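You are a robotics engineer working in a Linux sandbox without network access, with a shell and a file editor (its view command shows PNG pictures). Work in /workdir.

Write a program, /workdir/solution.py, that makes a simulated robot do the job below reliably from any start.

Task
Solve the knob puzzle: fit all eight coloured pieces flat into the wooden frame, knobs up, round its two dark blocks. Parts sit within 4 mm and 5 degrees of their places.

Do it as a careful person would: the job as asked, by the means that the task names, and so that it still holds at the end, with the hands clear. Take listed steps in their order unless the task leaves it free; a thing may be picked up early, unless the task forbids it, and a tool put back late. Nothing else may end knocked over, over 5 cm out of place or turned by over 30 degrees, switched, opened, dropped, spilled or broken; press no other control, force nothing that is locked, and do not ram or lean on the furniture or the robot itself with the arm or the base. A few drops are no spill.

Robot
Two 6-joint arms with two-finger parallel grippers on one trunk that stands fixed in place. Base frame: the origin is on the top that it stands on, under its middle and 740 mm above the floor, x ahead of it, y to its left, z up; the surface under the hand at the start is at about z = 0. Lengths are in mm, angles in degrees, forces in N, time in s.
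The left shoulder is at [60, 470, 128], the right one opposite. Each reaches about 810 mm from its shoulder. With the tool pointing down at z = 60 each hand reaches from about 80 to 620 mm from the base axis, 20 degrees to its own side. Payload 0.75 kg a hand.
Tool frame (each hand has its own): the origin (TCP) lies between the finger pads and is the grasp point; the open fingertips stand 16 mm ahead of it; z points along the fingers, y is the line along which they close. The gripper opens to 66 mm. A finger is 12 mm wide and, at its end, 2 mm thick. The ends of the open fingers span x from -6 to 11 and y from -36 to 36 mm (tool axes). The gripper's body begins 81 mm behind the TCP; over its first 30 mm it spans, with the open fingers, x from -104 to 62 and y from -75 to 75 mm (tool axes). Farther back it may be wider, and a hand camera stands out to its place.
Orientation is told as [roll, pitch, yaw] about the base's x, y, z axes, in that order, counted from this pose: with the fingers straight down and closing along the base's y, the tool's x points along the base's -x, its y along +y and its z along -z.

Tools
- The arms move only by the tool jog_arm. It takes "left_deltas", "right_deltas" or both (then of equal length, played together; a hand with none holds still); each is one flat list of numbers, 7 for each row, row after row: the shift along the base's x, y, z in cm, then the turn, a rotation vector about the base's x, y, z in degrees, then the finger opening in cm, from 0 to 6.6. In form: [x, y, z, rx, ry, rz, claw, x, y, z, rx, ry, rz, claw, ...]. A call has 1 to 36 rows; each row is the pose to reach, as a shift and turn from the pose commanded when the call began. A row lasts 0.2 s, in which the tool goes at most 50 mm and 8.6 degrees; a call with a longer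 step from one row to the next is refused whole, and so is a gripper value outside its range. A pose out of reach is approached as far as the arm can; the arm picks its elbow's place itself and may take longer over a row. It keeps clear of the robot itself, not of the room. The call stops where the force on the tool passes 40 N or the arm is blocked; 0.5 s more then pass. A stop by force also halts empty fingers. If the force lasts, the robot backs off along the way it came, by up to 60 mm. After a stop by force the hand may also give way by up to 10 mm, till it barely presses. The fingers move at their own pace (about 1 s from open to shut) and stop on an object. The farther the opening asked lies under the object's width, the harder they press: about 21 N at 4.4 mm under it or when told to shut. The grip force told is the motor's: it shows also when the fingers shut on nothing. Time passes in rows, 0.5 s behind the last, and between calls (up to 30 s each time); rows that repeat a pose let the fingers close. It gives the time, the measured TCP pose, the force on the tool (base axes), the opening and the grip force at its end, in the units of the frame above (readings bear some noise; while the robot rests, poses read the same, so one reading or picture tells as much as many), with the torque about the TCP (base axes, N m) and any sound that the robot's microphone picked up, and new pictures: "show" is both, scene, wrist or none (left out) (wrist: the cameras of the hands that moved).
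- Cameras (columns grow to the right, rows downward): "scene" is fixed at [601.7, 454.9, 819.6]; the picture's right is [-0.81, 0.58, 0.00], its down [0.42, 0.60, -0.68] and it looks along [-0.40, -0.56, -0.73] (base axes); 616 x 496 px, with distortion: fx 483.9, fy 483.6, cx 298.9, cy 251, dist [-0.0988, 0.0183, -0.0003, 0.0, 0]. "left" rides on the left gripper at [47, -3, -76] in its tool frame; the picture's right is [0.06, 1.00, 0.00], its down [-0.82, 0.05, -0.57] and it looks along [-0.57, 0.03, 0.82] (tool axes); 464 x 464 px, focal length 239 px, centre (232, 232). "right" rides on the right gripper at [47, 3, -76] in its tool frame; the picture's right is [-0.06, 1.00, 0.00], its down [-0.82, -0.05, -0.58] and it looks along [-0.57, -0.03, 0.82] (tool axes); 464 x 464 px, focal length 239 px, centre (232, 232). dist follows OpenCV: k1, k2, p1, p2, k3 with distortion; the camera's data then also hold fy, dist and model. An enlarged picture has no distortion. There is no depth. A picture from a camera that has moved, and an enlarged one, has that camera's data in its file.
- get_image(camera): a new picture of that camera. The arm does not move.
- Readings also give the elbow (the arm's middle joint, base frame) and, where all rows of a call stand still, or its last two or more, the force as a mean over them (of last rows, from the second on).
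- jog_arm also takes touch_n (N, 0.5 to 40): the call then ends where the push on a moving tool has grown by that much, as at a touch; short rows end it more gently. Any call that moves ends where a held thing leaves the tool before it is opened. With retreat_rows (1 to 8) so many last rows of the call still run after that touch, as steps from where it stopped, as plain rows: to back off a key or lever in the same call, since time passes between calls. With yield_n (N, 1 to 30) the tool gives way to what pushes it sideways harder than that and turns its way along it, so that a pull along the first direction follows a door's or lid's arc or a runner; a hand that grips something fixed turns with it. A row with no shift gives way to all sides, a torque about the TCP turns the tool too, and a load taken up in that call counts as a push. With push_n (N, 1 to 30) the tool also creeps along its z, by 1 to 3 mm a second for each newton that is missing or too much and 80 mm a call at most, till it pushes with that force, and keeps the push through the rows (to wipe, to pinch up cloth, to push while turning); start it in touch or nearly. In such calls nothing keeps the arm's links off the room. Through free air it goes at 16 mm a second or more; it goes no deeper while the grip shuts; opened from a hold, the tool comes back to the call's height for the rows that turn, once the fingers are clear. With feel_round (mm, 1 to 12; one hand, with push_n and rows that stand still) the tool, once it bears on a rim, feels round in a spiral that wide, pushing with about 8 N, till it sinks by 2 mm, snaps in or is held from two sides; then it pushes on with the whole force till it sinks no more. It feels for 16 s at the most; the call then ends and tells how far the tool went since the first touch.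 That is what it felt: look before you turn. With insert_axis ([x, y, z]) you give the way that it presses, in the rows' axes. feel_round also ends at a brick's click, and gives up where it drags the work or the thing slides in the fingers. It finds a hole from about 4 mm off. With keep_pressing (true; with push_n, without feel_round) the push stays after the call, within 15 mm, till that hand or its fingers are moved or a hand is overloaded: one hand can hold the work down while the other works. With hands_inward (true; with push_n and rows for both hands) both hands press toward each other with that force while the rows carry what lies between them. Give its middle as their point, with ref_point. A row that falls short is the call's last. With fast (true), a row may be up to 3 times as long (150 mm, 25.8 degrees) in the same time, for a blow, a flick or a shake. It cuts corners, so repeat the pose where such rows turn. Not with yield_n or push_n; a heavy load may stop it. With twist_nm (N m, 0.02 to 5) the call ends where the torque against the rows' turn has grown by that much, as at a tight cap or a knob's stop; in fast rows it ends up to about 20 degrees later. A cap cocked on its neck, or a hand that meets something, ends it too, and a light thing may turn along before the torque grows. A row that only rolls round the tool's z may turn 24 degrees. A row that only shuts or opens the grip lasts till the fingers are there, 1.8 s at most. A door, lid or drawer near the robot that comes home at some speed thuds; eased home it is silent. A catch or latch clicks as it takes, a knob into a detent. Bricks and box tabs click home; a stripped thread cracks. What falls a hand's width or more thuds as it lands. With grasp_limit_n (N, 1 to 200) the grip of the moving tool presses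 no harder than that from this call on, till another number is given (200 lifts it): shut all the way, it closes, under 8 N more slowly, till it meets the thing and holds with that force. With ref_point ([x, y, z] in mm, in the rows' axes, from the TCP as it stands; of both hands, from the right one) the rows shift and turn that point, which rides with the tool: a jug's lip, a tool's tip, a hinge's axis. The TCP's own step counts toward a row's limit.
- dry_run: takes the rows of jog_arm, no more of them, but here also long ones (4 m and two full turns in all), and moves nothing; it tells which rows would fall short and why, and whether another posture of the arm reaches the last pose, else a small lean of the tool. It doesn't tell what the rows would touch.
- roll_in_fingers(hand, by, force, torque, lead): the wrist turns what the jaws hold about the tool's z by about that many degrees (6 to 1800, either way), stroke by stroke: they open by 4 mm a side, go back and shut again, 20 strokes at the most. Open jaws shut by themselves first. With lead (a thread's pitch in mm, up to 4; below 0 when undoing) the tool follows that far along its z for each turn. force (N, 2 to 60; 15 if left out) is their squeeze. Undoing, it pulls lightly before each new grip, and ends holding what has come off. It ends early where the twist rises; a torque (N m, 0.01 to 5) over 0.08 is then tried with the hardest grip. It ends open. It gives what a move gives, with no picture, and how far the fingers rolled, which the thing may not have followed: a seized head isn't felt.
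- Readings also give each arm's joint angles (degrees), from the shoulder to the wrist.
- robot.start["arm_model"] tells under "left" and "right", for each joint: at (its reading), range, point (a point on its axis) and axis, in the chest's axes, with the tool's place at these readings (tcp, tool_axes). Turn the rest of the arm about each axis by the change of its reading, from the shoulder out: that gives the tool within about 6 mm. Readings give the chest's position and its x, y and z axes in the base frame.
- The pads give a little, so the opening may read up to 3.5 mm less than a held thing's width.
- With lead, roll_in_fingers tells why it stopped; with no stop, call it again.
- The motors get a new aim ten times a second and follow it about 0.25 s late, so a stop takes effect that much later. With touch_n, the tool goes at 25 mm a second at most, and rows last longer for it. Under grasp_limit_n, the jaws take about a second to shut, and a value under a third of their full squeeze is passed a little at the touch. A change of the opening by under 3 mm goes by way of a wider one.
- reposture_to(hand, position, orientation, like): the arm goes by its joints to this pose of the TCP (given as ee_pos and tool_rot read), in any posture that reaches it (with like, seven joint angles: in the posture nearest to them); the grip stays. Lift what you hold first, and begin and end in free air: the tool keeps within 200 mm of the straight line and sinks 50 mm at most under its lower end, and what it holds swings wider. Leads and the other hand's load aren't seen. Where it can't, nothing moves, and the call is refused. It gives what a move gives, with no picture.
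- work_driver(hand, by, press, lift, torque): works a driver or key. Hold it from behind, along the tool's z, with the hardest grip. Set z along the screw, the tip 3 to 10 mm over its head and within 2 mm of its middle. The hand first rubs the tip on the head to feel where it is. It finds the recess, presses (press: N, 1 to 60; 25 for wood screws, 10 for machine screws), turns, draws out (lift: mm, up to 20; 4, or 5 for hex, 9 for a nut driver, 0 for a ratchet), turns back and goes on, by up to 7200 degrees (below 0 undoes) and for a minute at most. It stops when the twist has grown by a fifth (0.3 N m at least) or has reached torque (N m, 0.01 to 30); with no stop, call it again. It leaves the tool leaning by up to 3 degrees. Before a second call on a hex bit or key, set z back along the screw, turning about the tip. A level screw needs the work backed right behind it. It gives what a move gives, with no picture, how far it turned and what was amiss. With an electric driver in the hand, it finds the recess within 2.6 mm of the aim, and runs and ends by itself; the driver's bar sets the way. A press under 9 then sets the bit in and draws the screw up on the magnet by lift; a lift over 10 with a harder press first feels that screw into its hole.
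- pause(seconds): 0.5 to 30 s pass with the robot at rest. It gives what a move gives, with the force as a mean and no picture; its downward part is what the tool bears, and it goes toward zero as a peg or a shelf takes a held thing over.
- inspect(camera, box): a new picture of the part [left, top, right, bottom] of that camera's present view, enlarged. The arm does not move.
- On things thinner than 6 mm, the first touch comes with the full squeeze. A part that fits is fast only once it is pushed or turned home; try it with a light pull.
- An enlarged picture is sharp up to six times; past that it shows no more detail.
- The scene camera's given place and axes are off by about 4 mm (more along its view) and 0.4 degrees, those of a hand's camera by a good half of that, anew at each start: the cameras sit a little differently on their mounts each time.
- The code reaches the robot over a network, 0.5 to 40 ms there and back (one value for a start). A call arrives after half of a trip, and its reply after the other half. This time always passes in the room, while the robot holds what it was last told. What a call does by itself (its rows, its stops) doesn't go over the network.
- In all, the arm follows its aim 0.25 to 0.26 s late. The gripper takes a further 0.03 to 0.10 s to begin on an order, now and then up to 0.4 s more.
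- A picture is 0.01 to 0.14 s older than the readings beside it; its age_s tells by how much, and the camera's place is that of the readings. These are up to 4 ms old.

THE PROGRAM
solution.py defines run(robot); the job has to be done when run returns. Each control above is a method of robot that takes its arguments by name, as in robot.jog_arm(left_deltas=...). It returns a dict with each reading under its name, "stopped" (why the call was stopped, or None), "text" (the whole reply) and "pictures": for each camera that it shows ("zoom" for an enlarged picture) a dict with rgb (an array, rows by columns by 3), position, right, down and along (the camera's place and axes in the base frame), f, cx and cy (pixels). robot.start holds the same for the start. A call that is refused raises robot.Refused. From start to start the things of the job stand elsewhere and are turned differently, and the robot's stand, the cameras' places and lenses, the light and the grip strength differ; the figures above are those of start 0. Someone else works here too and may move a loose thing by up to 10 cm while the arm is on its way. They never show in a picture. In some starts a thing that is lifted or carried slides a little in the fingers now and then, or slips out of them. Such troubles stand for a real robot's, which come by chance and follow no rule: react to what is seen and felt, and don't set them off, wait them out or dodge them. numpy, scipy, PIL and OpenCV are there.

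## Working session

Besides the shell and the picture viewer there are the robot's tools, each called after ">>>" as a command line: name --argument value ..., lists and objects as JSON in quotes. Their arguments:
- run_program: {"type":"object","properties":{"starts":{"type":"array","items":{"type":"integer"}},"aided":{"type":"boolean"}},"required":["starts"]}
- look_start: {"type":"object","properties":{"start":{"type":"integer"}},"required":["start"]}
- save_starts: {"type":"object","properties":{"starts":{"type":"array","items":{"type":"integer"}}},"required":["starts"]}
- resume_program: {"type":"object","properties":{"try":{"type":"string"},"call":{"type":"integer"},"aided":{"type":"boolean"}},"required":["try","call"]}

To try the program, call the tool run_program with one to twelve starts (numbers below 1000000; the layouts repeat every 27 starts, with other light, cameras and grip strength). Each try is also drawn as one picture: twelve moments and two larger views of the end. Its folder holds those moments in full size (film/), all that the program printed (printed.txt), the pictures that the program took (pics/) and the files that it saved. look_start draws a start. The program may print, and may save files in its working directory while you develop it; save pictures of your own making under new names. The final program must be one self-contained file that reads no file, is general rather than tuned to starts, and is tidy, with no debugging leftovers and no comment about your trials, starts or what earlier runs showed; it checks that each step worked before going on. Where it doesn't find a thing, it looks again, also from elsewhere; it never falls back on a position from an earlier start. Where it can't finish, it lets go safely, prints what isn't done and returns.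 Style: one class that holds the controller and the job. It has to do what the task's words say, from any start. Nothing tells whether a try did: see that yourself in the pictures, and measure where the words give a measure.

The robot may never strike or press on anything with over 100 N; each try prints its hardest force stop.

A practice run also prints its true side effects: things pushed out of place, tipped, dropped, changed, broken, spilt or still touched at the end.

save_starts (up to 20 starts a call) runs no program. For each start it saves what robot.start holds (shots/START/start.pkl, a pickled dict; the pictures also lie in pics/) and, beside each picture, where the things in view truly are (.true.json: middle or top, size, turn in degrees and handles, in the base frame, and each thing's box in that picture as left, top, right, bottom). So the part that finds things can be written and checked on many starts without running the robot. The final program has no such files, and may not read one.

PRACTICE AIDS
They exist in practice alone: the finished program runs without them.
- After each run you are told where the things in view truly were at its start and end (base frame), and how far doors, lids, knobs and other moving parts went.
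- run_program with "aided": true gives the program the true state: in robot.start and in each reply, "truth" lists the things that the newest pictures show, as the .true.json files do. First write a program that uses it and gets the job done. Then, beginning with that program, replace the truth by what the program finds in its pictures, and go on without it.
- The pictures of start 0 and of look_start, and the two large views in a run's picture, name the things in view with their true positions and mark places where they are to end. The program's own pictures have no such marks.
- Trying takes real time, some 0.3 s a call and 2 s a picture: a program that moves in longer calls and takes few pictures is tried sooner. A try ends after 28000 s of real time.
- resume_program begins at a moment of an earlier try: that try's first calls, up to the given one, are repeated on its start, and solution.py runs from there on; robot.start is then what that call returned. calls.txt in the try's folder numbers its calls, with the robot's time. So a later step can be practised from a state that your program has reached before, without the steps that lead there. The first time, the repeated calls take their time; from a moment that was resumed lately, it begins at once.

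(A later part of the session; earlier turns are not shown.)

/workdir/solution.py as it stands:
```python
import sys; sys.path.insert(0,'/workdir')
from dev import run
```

```bash
cd /workdir && sed -n 420,800p main.py
```

```text
            aside = abs(y) - view.opening / 2
            inside &= (x > TIP_CORNER[0] + 3 - 0.28 * aside) | ((aside < -2) & (x > -150))
        return inside

    def from_above(self, view, xs, ys, height):
        """The picture laid onto a level grid, and which of the grid's points it shows."""
        x, y = np.meshgrid(xs, ys)
        pixels = self.project(view, np.c_[x.ravel(), y.ravel(), np.full(x.size, height)])
        grid = pixels.astype(np.float32).reshape(*x.shape, 2)
        return cv2.remap(view.image, grid, None, cv2.INTER_LINEAR), self.in_sight(view, pixels).reshape(x.shape)

    @staticmethod
    def likeness(kind, colours):
        """How much these colours look like a surface of this kind, from 0 to 1."""
        hue, saturation, value = np.moveaxis(cv2.cvtColor(np.float32(colours), cv2.COLOR_RGB2HSV), 2, 0)
        red, green, blue = np.moveaxis(colours + 0.01, 2, 0)
        if kind == "white":
            return (ramp((0.25 - saturation) / 0.08) * ramp((red / blue - 1.075) / 0.05)
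                    * ramp((red / green - 1) / 0.04) * ramp((value - 0.55) / 0.2))
        if kind == "block":
            return ramp(-np.log(value + 0.05))
        middle, spread, palest, deepest = TINTS[kind]
        return (ramp((spread - abs(wrap(hue - middle))) / (0.6 * spread)) * ramp((value - 0.17) / 0.1)
                * ramp((saturation - palest) / 0.14) * ramp((deepest - saturation) / 0.14))

    def find_mount(self, view):
        """Correct the hand camera's place by the corners of the open fingertips in its picture."""
        arm, rays, corners = view.arm, [], []
        brightness = cv2.resize(view.image.max(2), None, fx=3, fy=3, interpolation=cv2.INTER_CUBIC)
        dark = cv2.morphologyEx(np.uint8(brightness < 0.48), cv2.MORPH_OPEN, np.ones((3, 3)))
        labels = cv2.connectedComponents(dark)[1]
        for side in (-1, 1):
            corner = np.array([TIP_CORNER[0], side * (view.opening / 2 + TIP_CORNER[1]), TIP_Z])
            u, v = 3 * self.project(view, apply(self.tool(view.camera), [corner + (-2, 8 * side, -21)]))[0]
            pixels = (np.argwhere((labels == labels[int(v), int(u)]) & (dark > 0))[:, ::-1] - 1) / 3
            points = self.at_fingertips(view, pixels)
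            points = points[norm(points - corner, axis=1) < 14]
            if not len(points):
                return
            reach = points @ (1, -0.8 * side, 0)
            ray = points[reach > reach.max() - 0.2].mean(0) - arm.mount[:3, 3]
            rays.append(np.eye(3) - np.outer(ray, ray) / (ray @ ray))
            corners.append(rays[-1] @ corner)
        position, misfit = np.linalg.lstsq(np.vstack(rays), np.concatenate(corners), rcond=None)[:2]
        if misfit.sum() < 0.35 and norm(position - self.new_arm(view.camera).mount[:3, 3]) < 16:
            arm.mount_samples.append(position)
            arm.mount[:3, 3] = np.median(arm.mount_samples, axis=0)
            view.pose = self.tool(view.camera) @ arm.mount

    def find_walls(self, view):
        """Find the walls ahead and to the right by the shaded line at their foot."""
        far = np.arange(560, 860, 2)
        for axis, xs, ys in ((0, far, np.arange(-560, 100, 4)), (1, np.arange(200, 600, 4), -far)):
            colours, seen = self.from_above(view, xs, ys, 0)
            shade = np.where(seen, np.log(colours.mean(2) + 0.01), np.nan)
            shade = shade.T if axis else shade
            dip = np.ma.masked_invalid((shade[:, :-12] + shade[:, 12:]) / 2 - shade[:, 6:-6])
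            depth = np.ma.median(dip, axis=0).filled(0) * (dip.count(0) > 12)
            if depth.max() > 0.05:
                self.walls.setdefault(axis, far[6 + depth.argmax()])

    # ------------------------------------------------------------------ finding things

    def footprint(self, name, points):
        """The weight with which these points of a thing's own plane speak for it (1) or against it (below 0)."""
        def within(cells):
            return (abs(points[..., None, :] - np.reshape(cells, (-1, 2))).max(-1) < CELL / 2).any(-1)

        if name != "frame":
            return np.float32(within(self.models[name].cells))
        filled = [cell + self.models[piece].slot[:2, 3] for piece in self.seated for cell in self.models[piece].cells]
        return np.float32((abs(points) < FRAME_OUTER).all(-1) - 3 * within(self.cells_of("block")) - within(filled))

    def search(self, view, name, around, radius, height=0.0, yaw_gap=25):
        """The three flat poses within the radius whose outline best matches the thing's colour in the view."""
        model, pitch = self.models[name], 3.0 if name == "frame" else 2.0
        own = np.arange(-model.radius - 16, model.radius + 16.1, pitch)
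        span = np.arange(own[0] - radius, own[-1] + radius, pitch)
        colours, seen = self.from_above(view, around[0] + span, around[1] + span, height + model.top / 2)
        likeness = self.likeness(name, colours)
        seen &= (colours.max(2) > 0.42) | (likeness > 0.5) | (name == "frame")
        evidence = np.float32((2 * likeness - 1) * seen)
        eye = view.pose[:3, 3] - (*around[:2], height)
        grid, slant = np.stack(np.meshgrid(own, own), -1), eye[:2] / eye[2] * model.top / 2
        yaws, scores = np.arange(0, 360, 8), []
        for yaw in yaws:
            axes = lying(0, 0, yaw)[:2, :2]
            weights = sum(self.footprint(name, (grid + side * slant) @ axes + model.middle) for side in (-1, 1))
            weights = np.clip(weights, -2, 1)
            weights -= 0.6 * (cv2.dilate(weights, np.ones((9, 9))) > 0) * (weights == 0)
            scores.append(cv2.matchTemplate(evidence, np.float32(weights / abs(weights).sum()), cv2.TM_CCORR))
        scores, best = np.array(scores), []
        while len(best) < 3 and scores.max() > 0.08:
            turn, row, column = np.unravel_index(scores.argmax(), scores.shape)
            middle = around[:2] + pitch * np.array([column, row]) - radius
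            best.append(lying(*middle, yaws[turn], height) @ pose((*-model.middle, 0)))
            scores[abs(wrap(yaws - yaws[turn])) <= yaw_gap,
                   max(0, row - 25):row + 25, max(0, column - 25):column + 25] = -1
        return best

    @staticmethod
    def hidden(boxes, knob, place, eye, points, reach=0.995):
        """Which lines of sight from the eye to these points cut the boxes or the knob of a thing at this place."""
        back = inv(place)
        origin = apply(back, eye)
        rays = apply(back, points) - origin + 1e-9
        times = (boxes[None] - origin) / rays[:, None, None]
        enter, leave = times.min(2).max(2), times.max(2).min(2)
        cut = ((enter < leave) & (enter < reach)).any(1)
        if knob:
            limits = np.sort((np.array([PIECE_TOP, KNOB_TOP]) - origin[2]) / rays[:, 2:], axis=1)
            time = np.clip(-(rays[:, :2] @ origin[:2]) / (rays[:, :2] ** 2).sum(1), *limits.T)
            cut |= (norm(origin[:2] + time[:, None] * rays[:, :2], axis=1) < KNOB_RADIUS + 1) & (time < reach)
        return cut

    def outline(self, view, name, place, others):
        """The visible outline of a thing, or of the frame with its pieces: kinds, points, normals, pixels per mm.

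        The near sides of a piece mirror what stands by, so each point comes twice: on the whole body's outline
        and on its top's. Pieces that are sunk in the frame, among dark gaps, form kinds of their own.
        """
        parts = {name: place}
        if name == "frame":
            parts.update({piece: place @ seat for piece, seat in self.seated.items()})
        eye, found, things = view.pose[:3, 3], [], {**others, **parts}
        for part, where in parts.items():
            model, origin = self.models[part], apply(inv(where), eye)
            sunk = model.knob and "frame" in things and all(
                abs(apply(inv(things["frame"]), where[:3, 3])) < (*FRAME_INNER, FRAME_TOP - 2))
            for kind, feet, normals, profile in model.edges:
                facing = ((origin[:2] - feet) * normals).sum(1, keepdims=True)
                bulge = (profile[:, 0] - facing) / (origin[2] - profile[:, 1])
                corners = (profile[first + bulge[:, first:].argmax(1)] for first in (0, int(model.knob)))
                pairs = np.stack([apply(where, np.c_[feet + normals * at[:, :1], at[:, 1]]) for at in corners], 1)
                points, outward = pairs[:, int(sunk)], normals @ where[:3, :2].T
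                inside, outside = points - 1.2 * outward, points + (0.3 if model.knob else 3) * outward
                pixels = self.project(view, points)
                clear = (self.in_sight(view, pixels, 6)
                         & ~self.hidden(model.boxes, model.knob, where, eye, points + 1.2 * outward, 1 if sunk else 9)
                         & ~self.hidden(model.boxes[:0], model.knob, where, eye, inside))
                for other, there in things.items():
                    if other != part and clear.any():
                        cut = self.hidden(self.models[other].boxes, other != "frame", there, eye,
                                          np.vstack([inside, outside]))
                        clear &= ~cut.reshape(2, -1).any(0)
                along = self.project(view, points + np.cross(where[:3, 2], outward)) - pixels
                across = along[:, ::-1] * (-1, 1) / (norm(along, axis=1, keepdims=True) + 1e-9)
                scale = ((self.project(view, points + outward) - pixels) * across).sum(1)
                columns = (np.full(len(points), "sunk " * sunk + kind), apply(inv(place), pairs),
                           across * np.sign(scale)[:, None], abs(scale))
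                found.append([column[clear] for column in columns])
        return [np.concatenate(column) for column in zip(*found)]

    def find_edges(self, view, kind, pixels, normals, reach):
        """How far along their normals the edges lie from these pixels; infinitely far where there is none."""
        offsets = np.arange(-reach - 4, reach + 4.1, 0.5)
        colours = 0
        for aside in (-1.5, 0, 1.5):
            grid = (pixels + aside * normals[:, ::-1] * (-1, 1))[:, None] + offsets[:, None] * normals[:, None]
            colours += cv2.remap(view.image, np.float32(grid), None, cv2.INTER_LINEAR,
                                 borderMode=cv2.BORDER_REPLICATE) / 3
        step = np.clip(np.arange(3, -3.1, -0.5), -1, 1)[None] / 5.5
        likeness, value = self.likeness(kind.split()[-1], colours), colours.max(2)
        if kind.startswith("sunk"):
            likeness *= ramp((value / ((likeness * value).max(1, keepdims=True) + 0.01) - 0.48) / 0.3)
        strength = cv2.filter2D(likeness, -1, step, borderType=cv2.BORDER_REPLICATE)
        if kind == "block":
            strength *= 2.5 * self.likeness("frame", np.roll(colours, -6, 1))
        rows = np.arange(len(pixels))
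        index = 8 + (strength * np.exp(-0.35 * (offsets / reach) ** 2))[:, 8:-8].argmax(1)
        found = strength[rows, index] > 0.35
        if kind.startswith("sunk"):
            window = likeness[rows[:, None], index[:, None] + np.arange(-4, 5)]
            return np.where(found, offsets[index] + window.sum(1) / (window.max(1) + 1e-6) / 2 - 2.25, np.inf)
        for _ in range(2):
            window = colours[rows[:, None], index[:, None] + np.arange(-5, 6)]
            window -= window[:, -1:].copy()
            share = (window * window[:, :1]).sum((1, 2)) / ((window[:, 0] ** 2).sum(1) + 1e-6)
            edge = offsets[index] + share / 2 - 2.75
            index = np.clip(index + np.clip(np.round(2 * (edge - offsets[index])), -2, 2).astype(int),
                            5, len(offsets) - 6)
        return np.where(found & (abs(edge - offsets[index]) < 1.5), edge, np.inf)

    @staticmethod
    def sensitivity(view, place, points, normals):
        """How these outline points move along their normals in the picture as the thing shifts and turns."""
        seen = inv(view.pose) @ place
        local = apply(seen, points)
        slope = np.c_[normals, -(normals * local[:, :2]).sum(1) / local[:, 2]] * view.focal[0] / local[:, 2:]
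        slope = slope @ seen[:3, :3]
        return np.c_[slope, np.radians(np.cross(points, slope))]

    def match_edges(self, view, name, place, others, reach):
        """Pair a thing's outline with the view's edges that lie within reach of it."""
        kinds, pairs, normals, scale = self.outline(view, name, place, others)
        unit, twofold = np.median(np.r_[scale, 1]), norm(pairs[:, 0] - pairs[:, 1], axis=1) > 1
        pixels = self.project(view, apply(place, pairs.reshape(-1, 3))).reshape(-1, 2, 2)
        edges, slack = np.full((len(pairs), 2), np.inf), np.zeros(len(pairs))
        for kind in set(kinds):
            slack[kinds == kind] = max(1, 0.4 * unit) * (1.7 if kind.startswith("sunk") else 1)
            for column, some in enumerate((kinds == kind, (kinds == kind) & twofold)):
                if some.any():
                    edges[some, column] = self.find_edges(view, kind, pixels[some, column], normals[some],
                                                          max(2, round(reach * unit)))
        choice = np.arange(len(pairs)), (abs(edges) + (0, 0.2 * unit)).argmin(1)
        found = np.isfinite(edges[choice])
        return SimpleNamespace(view=view, points=pairs[choice], normals=normals, found=found, slack=slack, unit=unit,
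                               targets=pixels[choice] + np.where(found, edges[choice], 0)[:, None] * normals)

    def converge(self, views, name, place, guess, doubt, others, reaches):
        """Draw a thing's outline from this place onto the edges in the views, and rate the match."""
        prior = np.diag(1 / np.square(np.array(doubt, float)))
        for reach in reaches:
            matches = [self.match_edges(view, name, place, others, reach) for view in views]
            if sum(len(match.points) for match in matches) < 8:
                return SimpleNamespace(place=guess, share=0.0, count=0, score=0.0, doubt=np.array(doubt))
            for width in reach / 2.0 ** np.arange(1, 6):
                drift = inv(guess) @ place
                system, pull, misfit = prior, -prior @ np.r_[drift[:3, 3], turn_of(drift)], []
                for match in matches:
                    pixels = self.project(match.view, apply(place, match.points))
                    misses = ((match.targets - pixels) * match.normals).sum(1)
                    slopes = self.sensitivity(match.view, place, match.points, match.normals)
                    spread = np.maximum(0.6 * match.slack, width * match.unit)
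                    weights = match.found / (1 + (misses / spread) ** 2) ** 2 / (1.2 * match.slack) ** 2
                    system, pull = system + slopes.T @ (slopes * weights[:, None]), pull + slopes.T @ (weights * misses)
                    misfit = np.r_[misfit, np.where(match.found, abs(misses) / match.slack, 9)]
                change = np.linalg.solve(system, pull)
                place = place @ pose(change[:3], change[3:])
        share = (misfit < 1).mean()
        return SimpleNamespace(place=place, share=share, count=(misfit < 1).sum(),
                               score=share * np.exp(-misfit ** 2).sum(), doubt=np.sqrt(np.diag(inv(system))))

    def fit(self, views, name, guess, doubt, others=None, reaches=(6, 4, 2.5, 1.5, 1)):
        """Fit a thing's outline to the views, from a guess with this doubt in each of its six axes."""
        fits = []
        for x, y in ((0, 0), (1, 0), (-1, 0), (0, 1), (0, -1)):
            start = guess @ pose(0.7 * reaches[0] * np.array([x, y, 0]))
            fits.append(self.converge(views, name, start, guess, doubt, others or {}, reaches))
            if fits[-1].share > 0.9:
                break
        return max(fits, key=lambda fit: fit.score)

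    def refit(self, views, name, guess, doubt, others=None):
        """Fit a piece near a guess, or freely tilted and raised where that matches clearly better."""
        near = self.fit(views, name, guess, doubt, others)
        free = self.fit(views, name, guess, np.maximum(doubt, (6, 6, 8, 8, 8, 10)), others, (10, 6, 4, 2.5, 1.5, 1))
        return free if free.score > 1.3 * near.score + 3 else near

    def tilt_doubt(self, view):
        """By how much a view's tilt may be wrong: the wrist's readings err more as the tool leans."""
        if not view.arm:
            return 0.4
        return view.arm.tilt_doubt + (180 - tilt_of(self.tool(view.camera))) / 15

    def locate(self, view, name, around, radius, heights=(0,), others=None):
        """The best fit of a thing that lies within the radius of a point, or None."""
        guesses = [guess for height in heights for guess in self.search(view, name, around, radius, height)]
        if name in self.places:
            guesses.append(levelled(self.places[name]))
        tilt, fit = self.tilt_doubt(view), self.fit if name == "frame" else self.refit
        fits = [fit([view], name, guess, (20, 20, 8 if view.arm else 1, tilt, tilt, 10), others) for guess in guesses]
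        best = max(fits, key=lambda fit: fit.score, default=None)
        return best if best and best.share > 0.55 and best.count > (80 if name == "frame" else 25) else None

    # ------------------------------------------------------------------ planning

    def middle_of(self, name):
        return apply(self.places[name], (*self.models[name].middle, 0))

    def slot_of(self, name):
        return self.places["frame"] @ self.models[name].slot

    def on_frame(self, name):
        """Whether a loose piece may lie on the frame or in it."""
        local = apply(inv(self.places["frame"]), self.middle_of(name))
        return (abs(local[:2]) < np.add(FRAME_OUTER, 20)).all()

    def wall(self, axis):
        """How far the room surely extends ahead (axis 0) or to the right (axis 1)."""
        return max(self.walls.get(axis, 0) - 20, self.extent[axis])

    def clearance(self, hand, tool):
        """The least distance from the arm to the walls, the camera mast, the things and the next workplace."""
        points, joints = apply(tool, HAND_POINTS), self.joints_for(hand, tool)
        x, y, z = points.T
        gaps = [self.wall(0) - x, self.wall(1) + y, np.hypot(x + 10, y) - np.where(z < 110, 55, 30),
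                z - np.where(y > 60, 35, 12), np.maximum(400 - x, self.extent[2] + 120 - y)]
        for name in self.places:
            aside = norm(points[:, :2] - self.middle_of(name)[:2], axis=1) - self.models[name].radius
            gaps.append(np.maximum(aside, z - (40 if name == "frame" else KNOB_TOP)))
        upper_arm = apply(pose(SHOULDERS[hand], (0, 0, joints[0])) @ pose(turn=(0, joints[1], 0)), UPPER_ARM_POINTS)
        return min(np.min(gaps), self.wall(1) + 5 + upper_arm[:, 1].min())

    @staticmethod
    def leeway(hand, tool):
        """About how far the hand is from the zone round its arm's foot that the robot keeps it out of."""
        points = apply(tool, np.vstack([HAND_POINTS, FINGER_POINTS]))
        zone = np.clip(110 - 3 * (points[:, 2] - 85), 42, 110)
        return (norm(points[:, :2] - SHOULDERS[hand][:2], axis=1) - zone).min()

    def strain(self, hand, tool):
        """How awkward a pose is for an arm: 0 is at ease, infinite is out of bounds."""
        joints = self.joints_for(hand, tool)
        span = norm(tool[:3, 3] - HAND_LENGTH * tool[:3, 2] - SHOULDERS[hand])
        room = min((joints - JOINT_LOW).min(), (JOINT_HIGH - joints).min())
        if span > 599 or room < 0:
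            return np.inf
        clear, leeway = self.clearance(hand, tool), self.leeway(hand, tool)
        if clear < 5 or leeway < -20:
            return np.inf
        return max(0, span - 555) / 25 + max(0, 10 - room) / 12 + max(0, 40 - clear) / 15 + max(0, 20 - leeway) / 8

    def reachable(self, hand, tools):
        """Whether the robot itself finds a path through these poses free."""
        picked = tools[::-1][::len(tools) // 30 + 1][::-1]
        rows = self.rows(hand, [self.forward(hand, self.joints_for(hand, tool)) for tool in picked])
        return "fall short" not in self.robot.dry_run(**{hand + "_deltas": rows})["text"]

    def can_reach(self, hand, tool):
        """Whether the robot itself lets the hand come down to this pose."""
        return self.reachable(hand, self.leg(hand, self.tool(hand), raised(tool, 90), 60, arc=True) + [tool])

    def routes(self, hand, start, goal, step):
        """Paths between two raised poses: straight, round the shoulder, or turning where there is room."""
        yield self.leg(hand, start, goal, step)
        yield self.leg(hand, start, goal, step, arc=True)
        for x, y in ((360, 200), (280, 250), (400, 330)):
            hub = np.array([x, -y if hand == "right" else y - 120, max(start[2, 3], goal[2, 3])])
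            stops = [start, self.swung(hand, start, hub), self.swung(hand, goal, hub), goal]
            yield [tool for a, b in zip(stops, stops[1:]) for tool in self.leg(hand, a, b, step)]

    def swung(self, hand, place, position):
        """The pose moved to a position and turned along with the arm's direction."""
        turn = self.heading(hand, position) - self.heading(hand, place[:3, 3])
        return pose(position, (0, 0, turn)) @ pose(-place[:3, 3]) @ place

    def travel(self, hand, goal):
        """Go to a raised pose by the easiest free route."""
        arm, start = self.arms[hand], self.tool(hand)
        options = []
        for path in self.routes(hand, start, goal, 28 if arm.held else 40):
            joints = np.array([self.joints_for(hand, tool) for tool in path])
            outside = np.maximum(JOINT_LOW - joints, joints - JOINT_HIGH).max()
            cramped = 40 - min(min(self.clearance(hand, tool), self.leeway(hand, tool) + 15) for tool in path)
            cost = max(0, cramped) + 10 * max(0, outside - 3) + len(path) / 10
            options.append((cost, path, joints))
        for _, path, joints in sorted(options, key=lambda option: option[0]):
            if self.reachable(hand, path):
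                return self.follow(hand, joints)
        raise RuntimeError(f"the {hand} hand has no free route")

    @staticmethod
    def grasp_pose(yaw, lean):
        """The tool's pose on a piece: pads on the knob, fingertips just above the piece's top."""
        height = PIECE_TOP + 4 + 7 * np.cos(np.radians(lean)) + 5 * abs(np.sin(np.radians(lean)))
        return pose((0, 0, height), (0, 0, yaw)) @ pose(turn=(0, lean, 0)) @ TOOL_DOWN @ pose((-PAD_X, 0, 7 - TIP_Z))

    @staticmethod
    def inset(hand, place):
        """The shift of a grasp that takes a knob right beside the arm's foot with the pads' inner edge."""
        outward = (place[:3, 3] - SHOULDERS[hand]) * (1, 1, 0)
        return pose(np.clip(138 - norm(outward), 0, 5) * outward / norm(outward) @ place[:3, :3])

    def blur(self, name, grasp):
        """How loosely the hand camera would see a piece against its slot when it is held with this grasp."""
        arm, slot = self.arms["right"], self.models[name].slot
        others = {"frame": np.eye(4), name: raised(slot, HOVER), **self.seated}
        view = SimpleNamespace(arm=arm, opening=2 * KNOB_RADIUS, pose=others[name] @ grasp @ arm.mount,
                               size=np.array([464, 464]), focal=np.full(2, 240.0), centre=np.full(2, 232.0))
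        variance = 0
        for thing, origin in (("frame", slot[:3, 3]), (name, np.zeros(3))):
            _, pairs, normals, _ = self.outline(view, thing, others[thing], others)
            slopes = self.sensitivity(view, others[thing] @ pose(origin), pairs[:, 0] - origin, normals)
            spread = np.diag(inv(slopes.T @ slopes + np.diag([0.2, 0.2, 0.5, 4, 4, 0.5])))
            variance += spread @ (1, 1, 0, 0, 0, 0.5)
        return np.sqrt(variance)

    def lookout(self, hand, tool):
        """The pose to look from before a grasp: back along the fingers, or straight above it in a tight spot."""
        back = tool @ pose((0, 0, -75))
```

```bash
cd /workdir && sed -n 800,1231p main.py
```

```text
        back = tool @ pose((0, 0, -75))
        return back if self.clearance(hand, back) > 25 else raised(tool, 75)

    def effort(self, hand, place, grasp):
        """How awkward it is to take or leave a piece at this place with this grasp."""
        tool, worst = place @ grasp, 0
        for stop in (tool, raised(tool, CARRY_HEIGHT), self.lookout(hand, tool)):
            if np.isfinite(worst):
                worst = max(worst, self.strain(hand, stop))
        return 2 * worst

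    def dislike(self, name, hand, yaw, lean):
        """The cost of a grasp for its lean, and for being like one that has failed."""
        failures = sum(other[:2] == (name, hand) and abs(wrap(other[2] - yaw)) < 40 for other in self.setbacks)
        return abs(lean) / (16 if lean > 0 else 10) + 1.5 * failures

    def insertions(self, name):
        """The grasps with which the right hand can put a piece into its slot, easiest first: cost, yaw, lean."""
        options = sorted((self.effort("right", self.slot_of(name), self.grasp_pose(yaw, lean))
                          + 1.5 * self.dislike(name, "right", yaw, lean), yaw, lean)
                         for yaw, lean in itertools.product(GRASP_YAWS, GRASP_LEANS))
        if np.isinf(options[0][0]):
            raise RuntimeError(f"the {name} piece's slot is out of reach")
        return sorted((cost + min(6.0, 3 * self.blur(name, self.grasp_pose(yaw, lean))), yaw, lean)
                      for cost, yaw, lean in options if cost < options[0][0] + 7)

    def plan_grasp(self, name):
        """The best hand and grasp for a piece, and whether the piece can then go straight into the frame."""
        place, insertions = self.places[name], self.insertions(name)
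        squarely = not self.inset("right", place)[:3, 3].any()
        options = [(cost, "right", yaw, lean, True) for cost, yaw, lean in insertions if squarely]
        options += [(insertions[0][0] + (5 if hand == "right" else 6) + self.dislike(name, hand, yaw, lean),
                     hand, yaw, lean, False)
                    for hand, yaw, lean in itertools.product(self.arms, GRASP_YAWS, GRASP_LEANS)]
        plans = []
        for cost, hand, yaw, lean, direct in options:
            grasp = self.inset(hand, place) @ self.grasp_pose(yaw, lean)
            cost += self.effort(hand, place, grasp)
            if np.isfinite(cost):
                plans.append(SimpleNamespace(hand=hand, yaw=yaw, grasp=grasp, direct=direct, cost=cost))
        if not plans:
            raise RuntimeError(f"the {name} piece is out of reach")
        plans.sort(key=lambda plan: plan.cost)
        for plan in plans[:80]:
            self.park(OTHER[plan.hand])
            stops = [place, self.slot_of(name)] if plan.direct else [place]
            if all(self.can_reach(plan.hand, stop @ plan.grasp) for stop in stops):
                return plan
        return plans[0]

    def free_spot(self, hand):
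        """A place on the bare table for the held piece, from which the right hand best takes it to its slot."""
        arm, model = self.arms[hand], self.models[self.arms[hand].held]
        now, spots = self.held_at(hand), []
        for x, y in itertools.product(range(130, int(self.wall(0)) - 60, 20),
                                      range(int(min(40, self.extent[2])), 60 - int(self.wall(1)), -20)):
            middle, out = np.array([x, y, 0.0]), norm((x, y) - SHOULDERS["right"][:2])
            gap = min(norm(middle - self.middle_of(other)) - self.models[other].radius for other in self.places)
            if gap > model.radius + 12 and out > 180:
                spot = levelled(self.swung(hand, now, middle))
                cost = (max(0, 100 - gap) / 25 + max(0, out - 500, 280 - out) / 25 + norm(middle - now[:3, 3]) / 300
                        + max(0, x + 170 - self.wall(0), 170 - y - self.wall(1)) / 25)
                spots.append((cost + min(12, self.effort(hand, spot @ pose((*-model.middle, 0)), inv(arm.grip))),
                              cost, spot))
        insertions, options = self.insertions(arm.held)[:12], []
        for _, cost, spot in sorted(spots, key=lambda option: option[0])[:12]:
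            for turn in range(-180, 180, 20):
                place = spot @ lying(0, 0, turn) @ pose((*-model.middle, 0))
                total = cost + abs(turn) / 200 + self.effort(hand, place, inv(arm.grip))
                if np.isfinite(total):
                    onward = min(more + self.effort("right", place, self.grasp_pose(yaw, lean))
                                 for more, yaw, lean in insertions)
                    options.append((total + min(onward, insertions[0][0] + 7), place))
        if not options:
            raise RuntimeError("there is no free spot on the table")
        return min(options, key=lambda option: option[0])[1]

    # ------------------------------------------------------------------ looking round

    def remember(self, name, place):
        """Note where a thing lies; the free part of the table is at least that large."""
        self.places[name] = place
        (x, y, _), margin = self.middle_of(name), 90 if name == "frame" else 40
        self.extent = np.maximum(self.extent, (x + margin, margin - y, y))

    def rise(self, hand):
        """Back a hand out of the things on the table."""
        tool = self.tool(hand)
        if tool[2, 3] < TRAVEL_HEIGHT - 20:
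            self.move(hand, tool @ pose((0, 0, (tool[2, 3] - TRAVEL_HEIGHT) / -tool[2, 2])), 20)

    def park(self, hand):
        """Raise a hand and take it out of the way."""
        if not self.arms[hand].parked:
            self.rise(hand)
            self.travel(hand, self.upright(hand, PARKING[hand]))
            self.anchor(hand)
            self.arms[hand].parked = True

    def upright(self, hand, position):
        """The tool pointing down at this position, with the wrist unturned."""
        return pose(position, (0, 0, self.heading(hand, np.array(position)))) @ TOOL_DOWN

    def hand_view(self, hand):
        """A picture from a hand with open fingers, which also corrects its camera's place."""
        view = self.view(hand)
        self.find_mount(view)
        return view

    def scan(self, view, names):
        """Look for these things all over a view, and return those that were not found."""
        missing = []
        for name in names:
            for guess in self.search(view, name, np.array([360.0, -240.0]), 420, yaw_gap=180):
                middle = apply(guess, (*self.models[name].middle, 0))
                fit = self.locate(self.zoom(view, guess, self.models[name]), name, middle, 30)
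                if fit:
                    self.remember(name, levelled(fit.place))
                    break
            else:
                missing.append(name)
        return missing

    def search_table(self, names):
        """Look for these things from several places, with the hand cameras and past the moved arms."""
        for hand, x, y in LOOKOUTS:
            goal = self.upright(hand, (x, y, 250))
            if names and np.isfinite(self.strain(hand, goal)):
                self.park(OTHER[hand])
                self.rise(hand)
                self.set_claw(hand, WIDE)
                self.travel(hand, goal)
                names = self.scan(self.hand_view(hand), self.scan(self.view("scene"), names))

    def unseated(self):
        return [name for name in PIECES if name not in self.seated]

    def survey(self):
        """Find the frame and the loose pieces afresh, with the arms out of the way."""
        for hand in self.arms:
            self.park(hand)
        view = self.view("scene")
        self.find_walls(view)
        self.places = {}
        if "frame" in self.scan(view, ["frame"] + self.unseated()):
            self.search_table(["frame"])
        if "frame" not in self.places:
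            raise RuntimeError("the frame is not to be seen")

    def in_frame(self, but=None):
        """The poses of the frame and of the pieces seated in it."""
        frame = self.places["frame"]
        return {"frame": frame, **{name: frame @ seat for name, seat in self.seated.items() if name != but}}

    def level_on(self, view, frame):
        """Correct the right wrist's readings so that the frame lies level, and note where the frame then is."""
        arm, seen = self.arms["right"], inv(view.pose) @ frame
        arm.lean += apply(lying(0, 0, -self.heading("right", self.tool("right")[:3, 3])),
                          turn_of(levelled(frame) @ inv(frame)))
        view.pose = self.tool("right") @ arm.mount
        self.places["frame"] = view.pose @ seen

    def frame_view(self):
        """An enlarged view of the frame from the right hand, which also corrects that wrist's readings."""
        arm, frame, view = self.arms["right"], self.places["frame"], self.hand_view("right")
        fit = self.locate(view, "frame", frame[:2, 3], 130)
        if not fit or norm((fit.place - frame)[:2, 3]) > 40:
            raise RuntimeError("the frame is not where it was")
        view = self.zoom(view, fit.place, self.models["frame"])
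        fit = self.fit([view], "frame", fit.place, (5, 5, 5, 2, 2, 2), reaches=(3, 2, 1))
        spin = wrap(yaw_of(frame) - yaw_of(fit.place))
        if arm.tilt_doubt > 1 and abs(spin) < 10:
            arm.spin -= spin
        arm.tilt_doubt = 0.6
        self.level_on(view, fit.place)
        return view

    def overview(self):
        """Measure the frame and the pieces in it from two places above it."""
        self.park("left")
        self.rise("right")
        self.set_claw("right", WIDE)
        now, options = yaw_of(self.tool("right") @ TOOL_DOWN), []
        for turn, lean in itertools.product(range(-180, 180, 20), (0, 12, -12, 24, -24)):
            middle = lying(*self.places["frame"][:2, 3], now + turn) @ pose(turn=(0, lean, 0)) @ TOOL_DOWN
            stops = [middle @ pose(offset) for offset in OVERLOOKS]
            options.append((abs(lean) / 10 + abs(turn) / 200 + max(self.strain("right", stop) for stop in stops), stops))
        views, from_frame = [], []
        for stop in min(options, key=lambda option: option[0])[1]:
            self.travel("right", stop)
            views.append(self.frame_view())
            from_frame.append(inv(self.places["frame"]) @ views[-1].pose)
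        for view, camera in zip(views, from_frame):
            view.pose = self.places["frame"] @ camera
        self.audit(views)

    def out_of_slot(self, name, place):
        """How far the cells of a piece at this place lie beside their slot, and above it, at the most."""
        cells = np.c_[self.models[name].cells, np.zeros(5)]
        offsets = apply(inv(self.slot_of(name)) @ place, cells) - cells
        return norm(offsets[:, :2], axis=1).max(), offsets[:, 2].max()

    def seat_of(self, views, name):
        """A piece's pose in the frame if the views show it flat in its slot, else None."""
        others = self.in_frame(but=name)
        flat = self.fit(views, name, self.slot_of(name), (2, 2, 0.05, 0.05, 0.05, 2), others, (3, 2, 1))
        free = self.fit(views, name, flat.place, (4, 4, 6, 6, 6, 3), others, (4, 3, 2, 1))
        lifted = self.out_of_slot(name, free.place)[1] > 3.5 and free.score > 1.4 * flat.score
        if flat.share > 0.7 and self.out_of_slot(name, flat.place)[0] < 3.2 and not lifted:
            return inv(self.places["frame"]) @ flat.place
        return None

    def audit(self, views):
        """Tell from views of the frame which pieces are seated, and where others lie on it."""
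        doubtful = [name for name in PIECES if name not in self.places or self.on_frame(name)]
        seats = {name: self.seat_of(views, name) for name in doubtful}
        self.seated = {name: seat for name, seat in seats.items() if seat is not None}
        self.places = {name: place for name, place in self.places.items() if name not in doubtful}
        for view, name in itertools.product(views, doubtful):
            if name not in self.seated and name not in self.places:
                fit = self.locate(view, name, self.places["frame"][:2, 3], 110, (FRAME_FLOOR, 22), self.in_frame())
                if fit:
                    self.remember(name, fit.place)

    # ------------------------------------------------------------------ handling a piece

    def pick(self, name, plan):
        """Grip a piece by its knob and lift it. False if it lay elsewhere than planned."""
        hand, arm = plan.hand, self.arms[plan.hand]
        planned, middle = self.places[name], self.middle_of(name)
        heights, others = ((0, FRAME_FLOOR, 22), self.in_frame()) if self.on_frame(name) else ((0,), None)
        self.park(OTHER[hand])
        self.rise(hand)
        self.set_claw(hand, WIDE)
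        self.travel(hand, self.lookout(hand, planned @ plan.grasp))
        fit = self.locate(self.hand_view(hand), name, middle, 120, heights, others)
        if not fit:
            raise RuntimeError(f"the {name} piece is not where it was")
        self.remember(name, fit.place)
        change = inv(planned) @ fit.place
        if (norm(change[:2, 3]) > 35 or abs(yaw_of(change)) > 20 or np.isinf(self.effort(hand, fit.place, plan.grasp))
                or not self.can_reach(hand, fit.place @ plan.grasp)):
            return False
        arm.claw = NARROW
        for gap in (32, 14):
            goal = fit.place @ plan.grasp @ pose((0, 0, -gap))
            self.move(hand, goal)
            self.settle(hand, goal, (0, 0, 0), 2.0)
            view = self.view(hand, HAND_ZOOM)
            tilt = self.tilt_doubt(view)
            guess, tilt = (levelled(fit.place), tilt) if tilt_of(fit.place) < 2.5 + tilt else (fit.place, 5)
            fit = self.refit([view], name, guess, (8, 8, 5, tilt, tilt, 5), others)
            if fit.share < 0.5:
                raise RuntimeError(f"the {name} piece was lost from sight")
            self.remember(name, fit.place)
        self.move(hand, fit.place @ plan.grasp)
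        self.settle(hand, fit.place @ plan.grasp, (0, 0, 0), 1.2)
        self.set_claw(hand, SHUT)
        arm.held, arm.grasp, arm.grip = name, plan.grasp, inv(self.tool(hand)) @ self.places.pop(name)
        arm.origin = raised(levelled(fit.place), CARRY_HEIGHT) @ plan.grasp
        self.check_grip(hand, self.view(hand, HAND_ZOOM), others)
        self.move(hand, raised(self.tool(hand), 20), 8)
        self.move(hand, arm.origin, 15)
        return True

    def holds(self, hand):
        return self.arms[hand].held and 6 < self.arms[hand].opening < 16

    def held_at(self, hand):
        return self.tool(hand) @ self.arms[hand].grip

    def feel_grip(self, hand):
        if not self.holds(hand):
            raise RuntimeError(f"the {self.arms[hand].held} piece's knob is not between the fingers")

    def check_grip(self, hand, view, others=None):
        """Measure how the held piece sits in the fingers."""
        arm = self.arms[hand]
        self.feel_grip(hand)
        fit = self.refit([view], arm.held, self.held_at(hand), (2, 2, 0.7, 0.7, 0.7, 3), others)
        grip = inv(self.tool(hand)) @ fit.place
        if fit.share < 0.5 or tilt_of(grip @ arm.grasp) > 10:
            raise RuntimeError(f"the {arm.held} piece is not seen upright in the fingers")
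        arm.grip = grip

    def lower(self, hand, place, start, end):
        """Lower the held piece in short steps from one height over a place to another, or until it rests."""
        arm = self.arms[hand]
        point = apply(arm.grip, (*self.models[arm.held].middle, 0))
        for aim in np.linspace(start, end, int((start - end) / 2.8) + 2)[1:]:
            self.trim(hand, raised(place, aim) @ inv(arm.grip), point, learn=False)
            if apply(self.tool(hand), point)[2] - place[2, 3] > aim + 4:
                return

    def release(self, hand):
        """Stop pressing, open the fingers and draw them back from the knob."""
        arm = self.arms[hand]
        self.follow(hand, [arm.joints], learn=False)
        self.set_claw(hand, NARROW)
        arm.held = None
        self.move(hand, self.tool(hand) @ pose((0, 0, -30)))

    def put_down(self, hand):
        """Set the held piece on a free spot of the table."""
        arm, spot = self.arms[hand], self.free_spot(hand)
        self.travel(hand, raised(spot, CARRY_HEIGHT) @ inv(arm.grip))
        self.feel_grip(hand)
        self.move(hand, raised(spot, 14) @ inv(arm.grip), learn=False)
        self.lower(hand, spot, 14, -20)
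        self.remember(arm.held, levelled(self.held_at(hand)))
        self.release(hand)

    def sight(self, name, first=False):
        """Look at the held piece and at the frame below it. Return the slot's pose."""
        view = self.view("right")
        self.check_grip("right", view, self.in_frame())
        tilt = self.tilt_doubt(view)
        doubt, reaches = (((8, 8, 5, tilt, tilt, 3), (9, 6, 4, 2.5, 1.5, 1)) if first
                          else ((3, 3, 1.5, 0.3, 0.3, 1), (4, 2.5, 1.5, 1)))
        fit = self.fit([view], "frame", levelled(self.places["frame"]), doubt, {name: self.held_at("right")}, reaches)
        if fit.share < 0.55 or fit.doubt[:2].max() > 1:
            raise RuntimeError("the frame is not where it was")
        self.level_on(view, fit.place)
        return self.slot_of(name)

    def line_up(self, slot, height, tolerance):
        """Bring the held piece to this height over its slot."""
        arm = self.arms["right"]
        goal = raised(slot, height) @ inv(arm.grip)
        if np.isinf(self.strain("right", goal)):
            raise RuntimeError(f"the {arm.held} piece has slid too far in the fingers")
        self.move("right", goal, 8)
        self.settle("right", goal, apply(arm.grip, (*self.models[arm.held].middle, 0)), tolerance)

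    def insert(self, name):
        """Carry the held piece over its slot, line it up by sight, lower it, and let go once it is seen to be in."""
        arm = self.arms["right"]
        self.travel("right", raised(self.slot_of(name), APPROACH) @ inv(arm.grip))
        self.line_up(self.sight(name, first=True), APPROACH - 8, 1.2)
        self.line_up(self.sight(name), HOVER + 5, 1.0)
        for _ in range(3):
            slot = self.sight(name)
            self.line_up(slot, HOVER, 0.5)
            self.lower("right", slot, HOVER, -1.5)
            slot = self.sight(name)
            if self.out_of_slot(name, self.held_at("right"))[1] < 5:
                self.release("right")
                self.seated[name] = self.models[name].slot
                return
            self.move("right", raised(self.tool("right"), HOVER + 5 - (self.held_at("right") - slot)[2, 3]), 8, learn=False)
        raise RuntimeError(f"the {name} piece does not go in")

    def handle(self, name):
        """Bring a piece into its slot, by way of a free spot on the table where one grasp will not do."""
        for _ in range(6):
            self.setbacks.append((name, None, 0))
            plan = self.plan_grasp(name)
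            self.setbacks[-1] = (name, plan.hand, plan.yaw)
            if self.pick(name, plan):
                if plan.direct:
                    return self.insert(name)
                self.put_down(plan.hand)
            self.setbacks.pop()
        self.setbacks.append((name, plan.hand, plan.yaw))

    # ------------------------------------------------------------------ the job

    def urgency(self, name):
        """Pieces on the frame come first, awkward and far ones last."""
        far = norm(self.middle_of(name) - SHOULDERS["right"]) > 580
        above = 3 + self.middle_of(name)[2] / 100 if self.on_frame(name) else 0
        return above - 0.5 * far - sum(setback[0] == name for setback in self.setbacks)

    def advance(self):
        """Check the frame, then seat one more piece. True once all of them are seen to be seated."""
        self.overview()
        if not self.unseated():
            return True
        self.search_table([name for name in self.unseated() if name not in self.places])
        loose = [name for name in PIECES if name in self.places]
        if not loose:
            raise RuntimeError("a piece is not to be seen")
        self.handle(max(loose, key=self.urgency))
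        return False

    def let_go(self, hand):
        """Empty a hand where it is, setting down what it holds."""
        arm = self.arms[hand]
        if self.holds(hand):
            place = levelled(self.held_at(hand))
            self.lower(hand, place, 0, -20 - place[2, 3])
        if arm.held or arm.claw == SHUT:
            self.release(hand)

    def recover(self):
        """After a failed step, put a held piece back on the table and look at everything anew."""
        for hand, arm in self.arms.items():
            origin, arm.origin, arm.bias = arm.origin, None, np.zeros(6)
            if self.holds(hand) and origin is not None:
                self.move(hand, raised(self.tool(hand), max(0, (origin - self.tool(hand))[2, 3] + 10)))
                self.travel(hand, origin)
                self.scan(self.view("scene"), list(self.places))
                self.put_down(hand)
            self.let_go(hand)
        self.survey()

    def solve(self):
        """Seat the pieces one by one, starting over from a fresh look whenever a step fails."""
        failures, fresh, done = (RuntimeError, ValueError, self.robot.Refused), False, False
        for _ in range(ROUNDS):
            try:
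                if not fresh:
                    self.recover()
                fresh, done = True, self.advance()
            except failures as failure:
                print(f"Looking again, since {failure}.")
                fresh = False
            if done:
                break
        for hand, step in itertools.product(self.arms, (self.let_go, self.park)):
            try:
                step(hand)
            except failures as failure:
                print(f"Not done: clearing the {hand} hand, since {failure}.")
        if done:
            print("All eight pieces are seated.")
        else:
            print("Not done: " + (", ".join(f"seating {name}" for name in self.unseated()) or "the last check") + ".")


def run(robot):
    KnobPuzzle(robot).solve()
```

```bash
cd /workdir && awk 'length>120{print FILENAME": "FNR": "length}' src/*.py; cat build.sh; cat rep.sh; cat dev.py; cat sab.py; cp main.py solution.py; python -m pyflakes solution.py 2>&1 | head
```

```text
src/c_arm.py: 147: 121
src/f_job.py: 110: 121
src/f_job.py: 273: 124
cd /workdir && cat src/a_head.py src/b_models.py src/c_arm.py src/d_vision.py src/e_plan.py src/f_job.py > main.py && python3 -c "import main"
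# usage: sh rep.sh 024
for d in runs/$1_start*; do echo "== $d $(tail -1 $d/printed.txt)"; grep "TROUBLE\|UNSEATED\|SAYS\|Traceback" $d/dev.txt | grep -v "stops so far\|sh0.00 n0" | cut -c1-190 | head -${2:-12}; echo "   dry fails $(grep -c 'dry:' $d/dev.txt), lowers $(grep -c LOWER $d/dev.txt), spots $(grep -c SPOT $d/dev.txt)"; done
import pickle,traceback,copy,os,sys,time
import main
from main import *
from vis import knob_of
np.set_printoptions(suppress=True,linewidth=200,precision=1)
def short(T): return f'[{T[0,3]:.1f} {T[1,3]:.1f} {T[2,3]:.1f} y{yaw_of(T):.1f} t{tilt_of(T):.1f}]'
def fs(f): return f'{short(f.place)} sh{f.share:.2f} n{f.count} sc{f.score:.0f}' if f else 'None'
class Spy:
    def __init__(s,r): s.r=r; s.start=r.start; s.n=0; s.truth={}; s.t=0; s.note(r.start); s.last=None
    def note(s,x):
        for t in x.get('truth',[]) or []:
            if 'puzzle' in t['name']: s.truth[t['name'].split()[0].replace('wooden','frame')]=dict(t,n=s.n)
        s.t=x.get('t',s.t)
    def __getattr__(s,k):
        f=getattr(s.r,k)
        if not callable(f) or isinstance(f,type): return f
        def g(**kw):
            x=f(**kw); s.n+=1; s.note(x)
            if k=='jog_arm':
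                s.last=x
                extra=[l for l in x['text'].split('\n') if l and not l.startswith(('t:','left_','right_','chest','truth')) and 'joints allow' not in l]
                if extra: OUT(f'{s.n:4d} SAYS',' | '.join(extra)[:250])
            if k=='dry_run' and 'fall short' in x['text']: OUT(f'   dry: {x["text"][:200]}')
            return x
        return g
LOG=open('dev.txt','w')
def OUT(*a): print(*a,file=LOG,flush=True)
class Dev(KnobPuzzle):
    keep=[]; trail=[]
    def P(s,*a): OUT(f'{s.robot.n:4d}',*a)
    def tr(s,name):
        t=s.robot.truth.get(name)
        return f"TRUE{np.array(knob_of(t))} z{t['foot_top_z'][0]:.0f} t{t['tilt']}"+('' if t['n']>=s.robot.n-1 else ' old') if t else ''
    def as_view(s,camera,picture):
        v=super().as_view(camera,picture); v.rgb=picture['rgb']; v.n=s.robot.n; return v
    def fit(s,views,name,guess,doubt,others=None,*a,**k):
        f=super().fit(views,name,guess,doubt,others,*a,**k); view=views[-1]
        fr=sys._getframe(1); caller=fr.f_code.co_name
        if caller=='refit': caller=fr.f_back.f_back.f_code.co_name
        s.trail.append(f)
        if caller in('sight','frame_view'): s.P('    fit',caller,fs(f),np.round(f.doubt[:3],2).tolist())
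        vs=[{**{a:b for a,b in v.__dict__.items() if a!='image'},'arm':copy.copy(v.arm)} for v in views]
        s.keep.append(dict(view=vs[-1],views=vs,name=name,guess=guess,doubt=doubt,others=others,fit=f,caller=caller,tb=s.table_colours[view.camera],seated=dict(s.seated),truth=s.robot.truth.get(name),frame=s.places.get('frame')))
        return f
    def refit(s,view,name,*a,**k):
        f=super().refit(view,name,*a,**k); c=sys._getframe(1).f_code.co_name; n,fr=s.trail[-2:]
        if c in('pick','check_grip'): s.P('   ',c,name,fs(f),'FREE' if f is fr else 'near',f'{fr.score/(n.score+1e-9):.2f} t{tilt_of(fr.place):.1f}',s.tr(name))
        return f
    def seat_of(s,view,name):
        r=super().seat_of(view,name); fl,fr=s.trail[-2:]; S=inv(s.places['frame']@s.models[name].slot)
        s.P('    seat' if r is not None else '    UNSEATED',name,fs(SimpleNamespace(**{**fl.__dict__,'place':S@fl.place})),f'aside{s.out_of_slot(name,fl.place)[0]:.1f} free',short(S@fr.place),f'up{s.out_of_slot(name,fr.place)[1]:.1f} {fr.score/(fl.score+1e-9):.2f}',s.tr(name)); return r
    def sight(s,name,*a,**k):
        r=super().sight(name,*a,**k); d=inv(r)@s.held_at('right')
        if sys._getframe(1).f_locals.get('_') is not None: s.P('  SIGHT',short(d),'aside %.1f up %.1f'%s.out_of_slot(name,s.held_at('right')),s.tr(name))
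        return r
    def locate(s,view,name,*a,**k):
        f=super().locate(view,name,*a,**k); s.P('  locate',view.camera,name,fs(f),s.tr(name)); return f
    def plan_grasp(s,name,*a,**k):
        t=time.process_time(); p=super().plan_grasp(name,*a,**k); s.P('PLAN',name,p.hand,p.yaw,f'lean {turn_of(pose(turn=(0,0,-p.yaw))@p.grasp@TOOL_DOWN)[1]:.0f}',p.direct,f'{p.cost:.1f} cpu{time.process_time()-t:.0f}'); return p
    def free_spot(s,hand):
        t=time.process_time(); p=super().free_spot(hand); s.P('SPOT',short(p),f'cpu{time.process_time()-t:.0f}'); return p
    def overview(s,*a,**k):
        super().overview(*a,**k); ar=s.arms['right']; s.P('OVERVIEW',short(s.places['frame']),ar.lean,round(ar.spin,1),ar.mount[:3,3],{a:int(b) for a,b in s.walls.items()},'seated',len(s.seated),'bias',np.round(ar.bias,2).tolist(),'drag',ar.drag)
    def settle(s,hand,goal,point,tol):
        n=s.robot.n; super().settle(hand,goal,point,tol)
        if tol<.9 or s.robot.n-n>4: s.P('    settle',tol,s.robot.n-n,s.error(hand,goal,point))
    def lower(s,hand,place,*a):
        s.lowering=place; s.steps=[]
        try: super().lower(hand,place,*a)
        finally: s.lowering=None
        s.P('  LOWER',s.arms[hand].held,*s.steps)
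    def trim(s,hand,goal,*a,**k):
        super().trim(hand,goal,*a,**k)
        if getattr(s,'lowering',None) is not None:
            d=inv(s.lowering)@s.tool(hand)@s.arms[hand].grip; s.steps.append(f"({d[0,3]:.1f} {d[1,3]:.1f} {d[2,3]:.1f} F{s.robot.last[hand+'_ft_force'][2]:.0f})")
    def advance(s):
        try: return super().advance()
        except Exception as e: s.P('TROUBLE',repr(e)); isinstance(e,RuntimeError) or OUT(traceback.format_exc()); raise
    def recover(s):
        try: return super().recover()
        except Exception as e: s.P('TROUBLE in recover',repr(e)); isinstance(e,RuntimeError) or OUT(traceback.format_exc()); raise
def run(robot,cls=Dev):
    k=cls(Spy(robot))
    try: k.solve()
    except Exception: OUT(traceback.format_exc()); print(traceback.format_exc()[-400:])
    print('seated',len(k.seated),'calls',k.robot.n)
    if os.path.exists('/workdir/KEEP'): pickle.dump(k.keep,open('fits.pkl','wb'))
from dev import *
import dev,random
class Sab(Dev):
    done=set()
    def insert(s,name):
        if name in s.done or len(s.done)>=6 or not s.seated: return super().insert(name)
        s.done.add(name); rng=random.Random(str(s.robot.start['right_ee_pos'])+name); arm=s.arms['right']
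        mode=('small','mid','drop','small','mid','big')[len(s.done)-1]; a=rng.uniform(0,6.28)
        s.travel("right", raised(s.places["frame"] @ s.models[name].slot, APPROACH) @ inv(arm.grip))
        if mode=='drop':
            s.P('SABOTAGE drop',name); s.move('right',pose((15*np.cos(a),15*np.sin(a),0))@s.tool('right')); s.set_claw('right',2.0); s.set_claw('right',SHUT); return super().insert(name)
        s.line_up(s.sight(name, first=True), APPROACH - 8, 1.2); s.line_up(s.sight(name), HOVER + 5, 1.0)
        r={'small':2.2,'mid':4,'big':8}[mode]; off=lying(r*np.cos(a),r*np.sin(a),rng.uniform(-1,1)*r)
        slot=s.sight(name)@off; s.line_up(slot,HOVER,.5); s.lower('right',slot,HOVER,-1.5); sl=s.sight(name)
        s.P('SABOTAGE',mode,name,short(off),'aside %.1f up %.1f'%s.out_of_slot(name,s.held_at('right')),s.tr(name))
        s.release('right'); s.seated[name]=s.models[name].slot
def run(robot): dev.run(robot,Sab)
python3.13: No module named pyflakes
```

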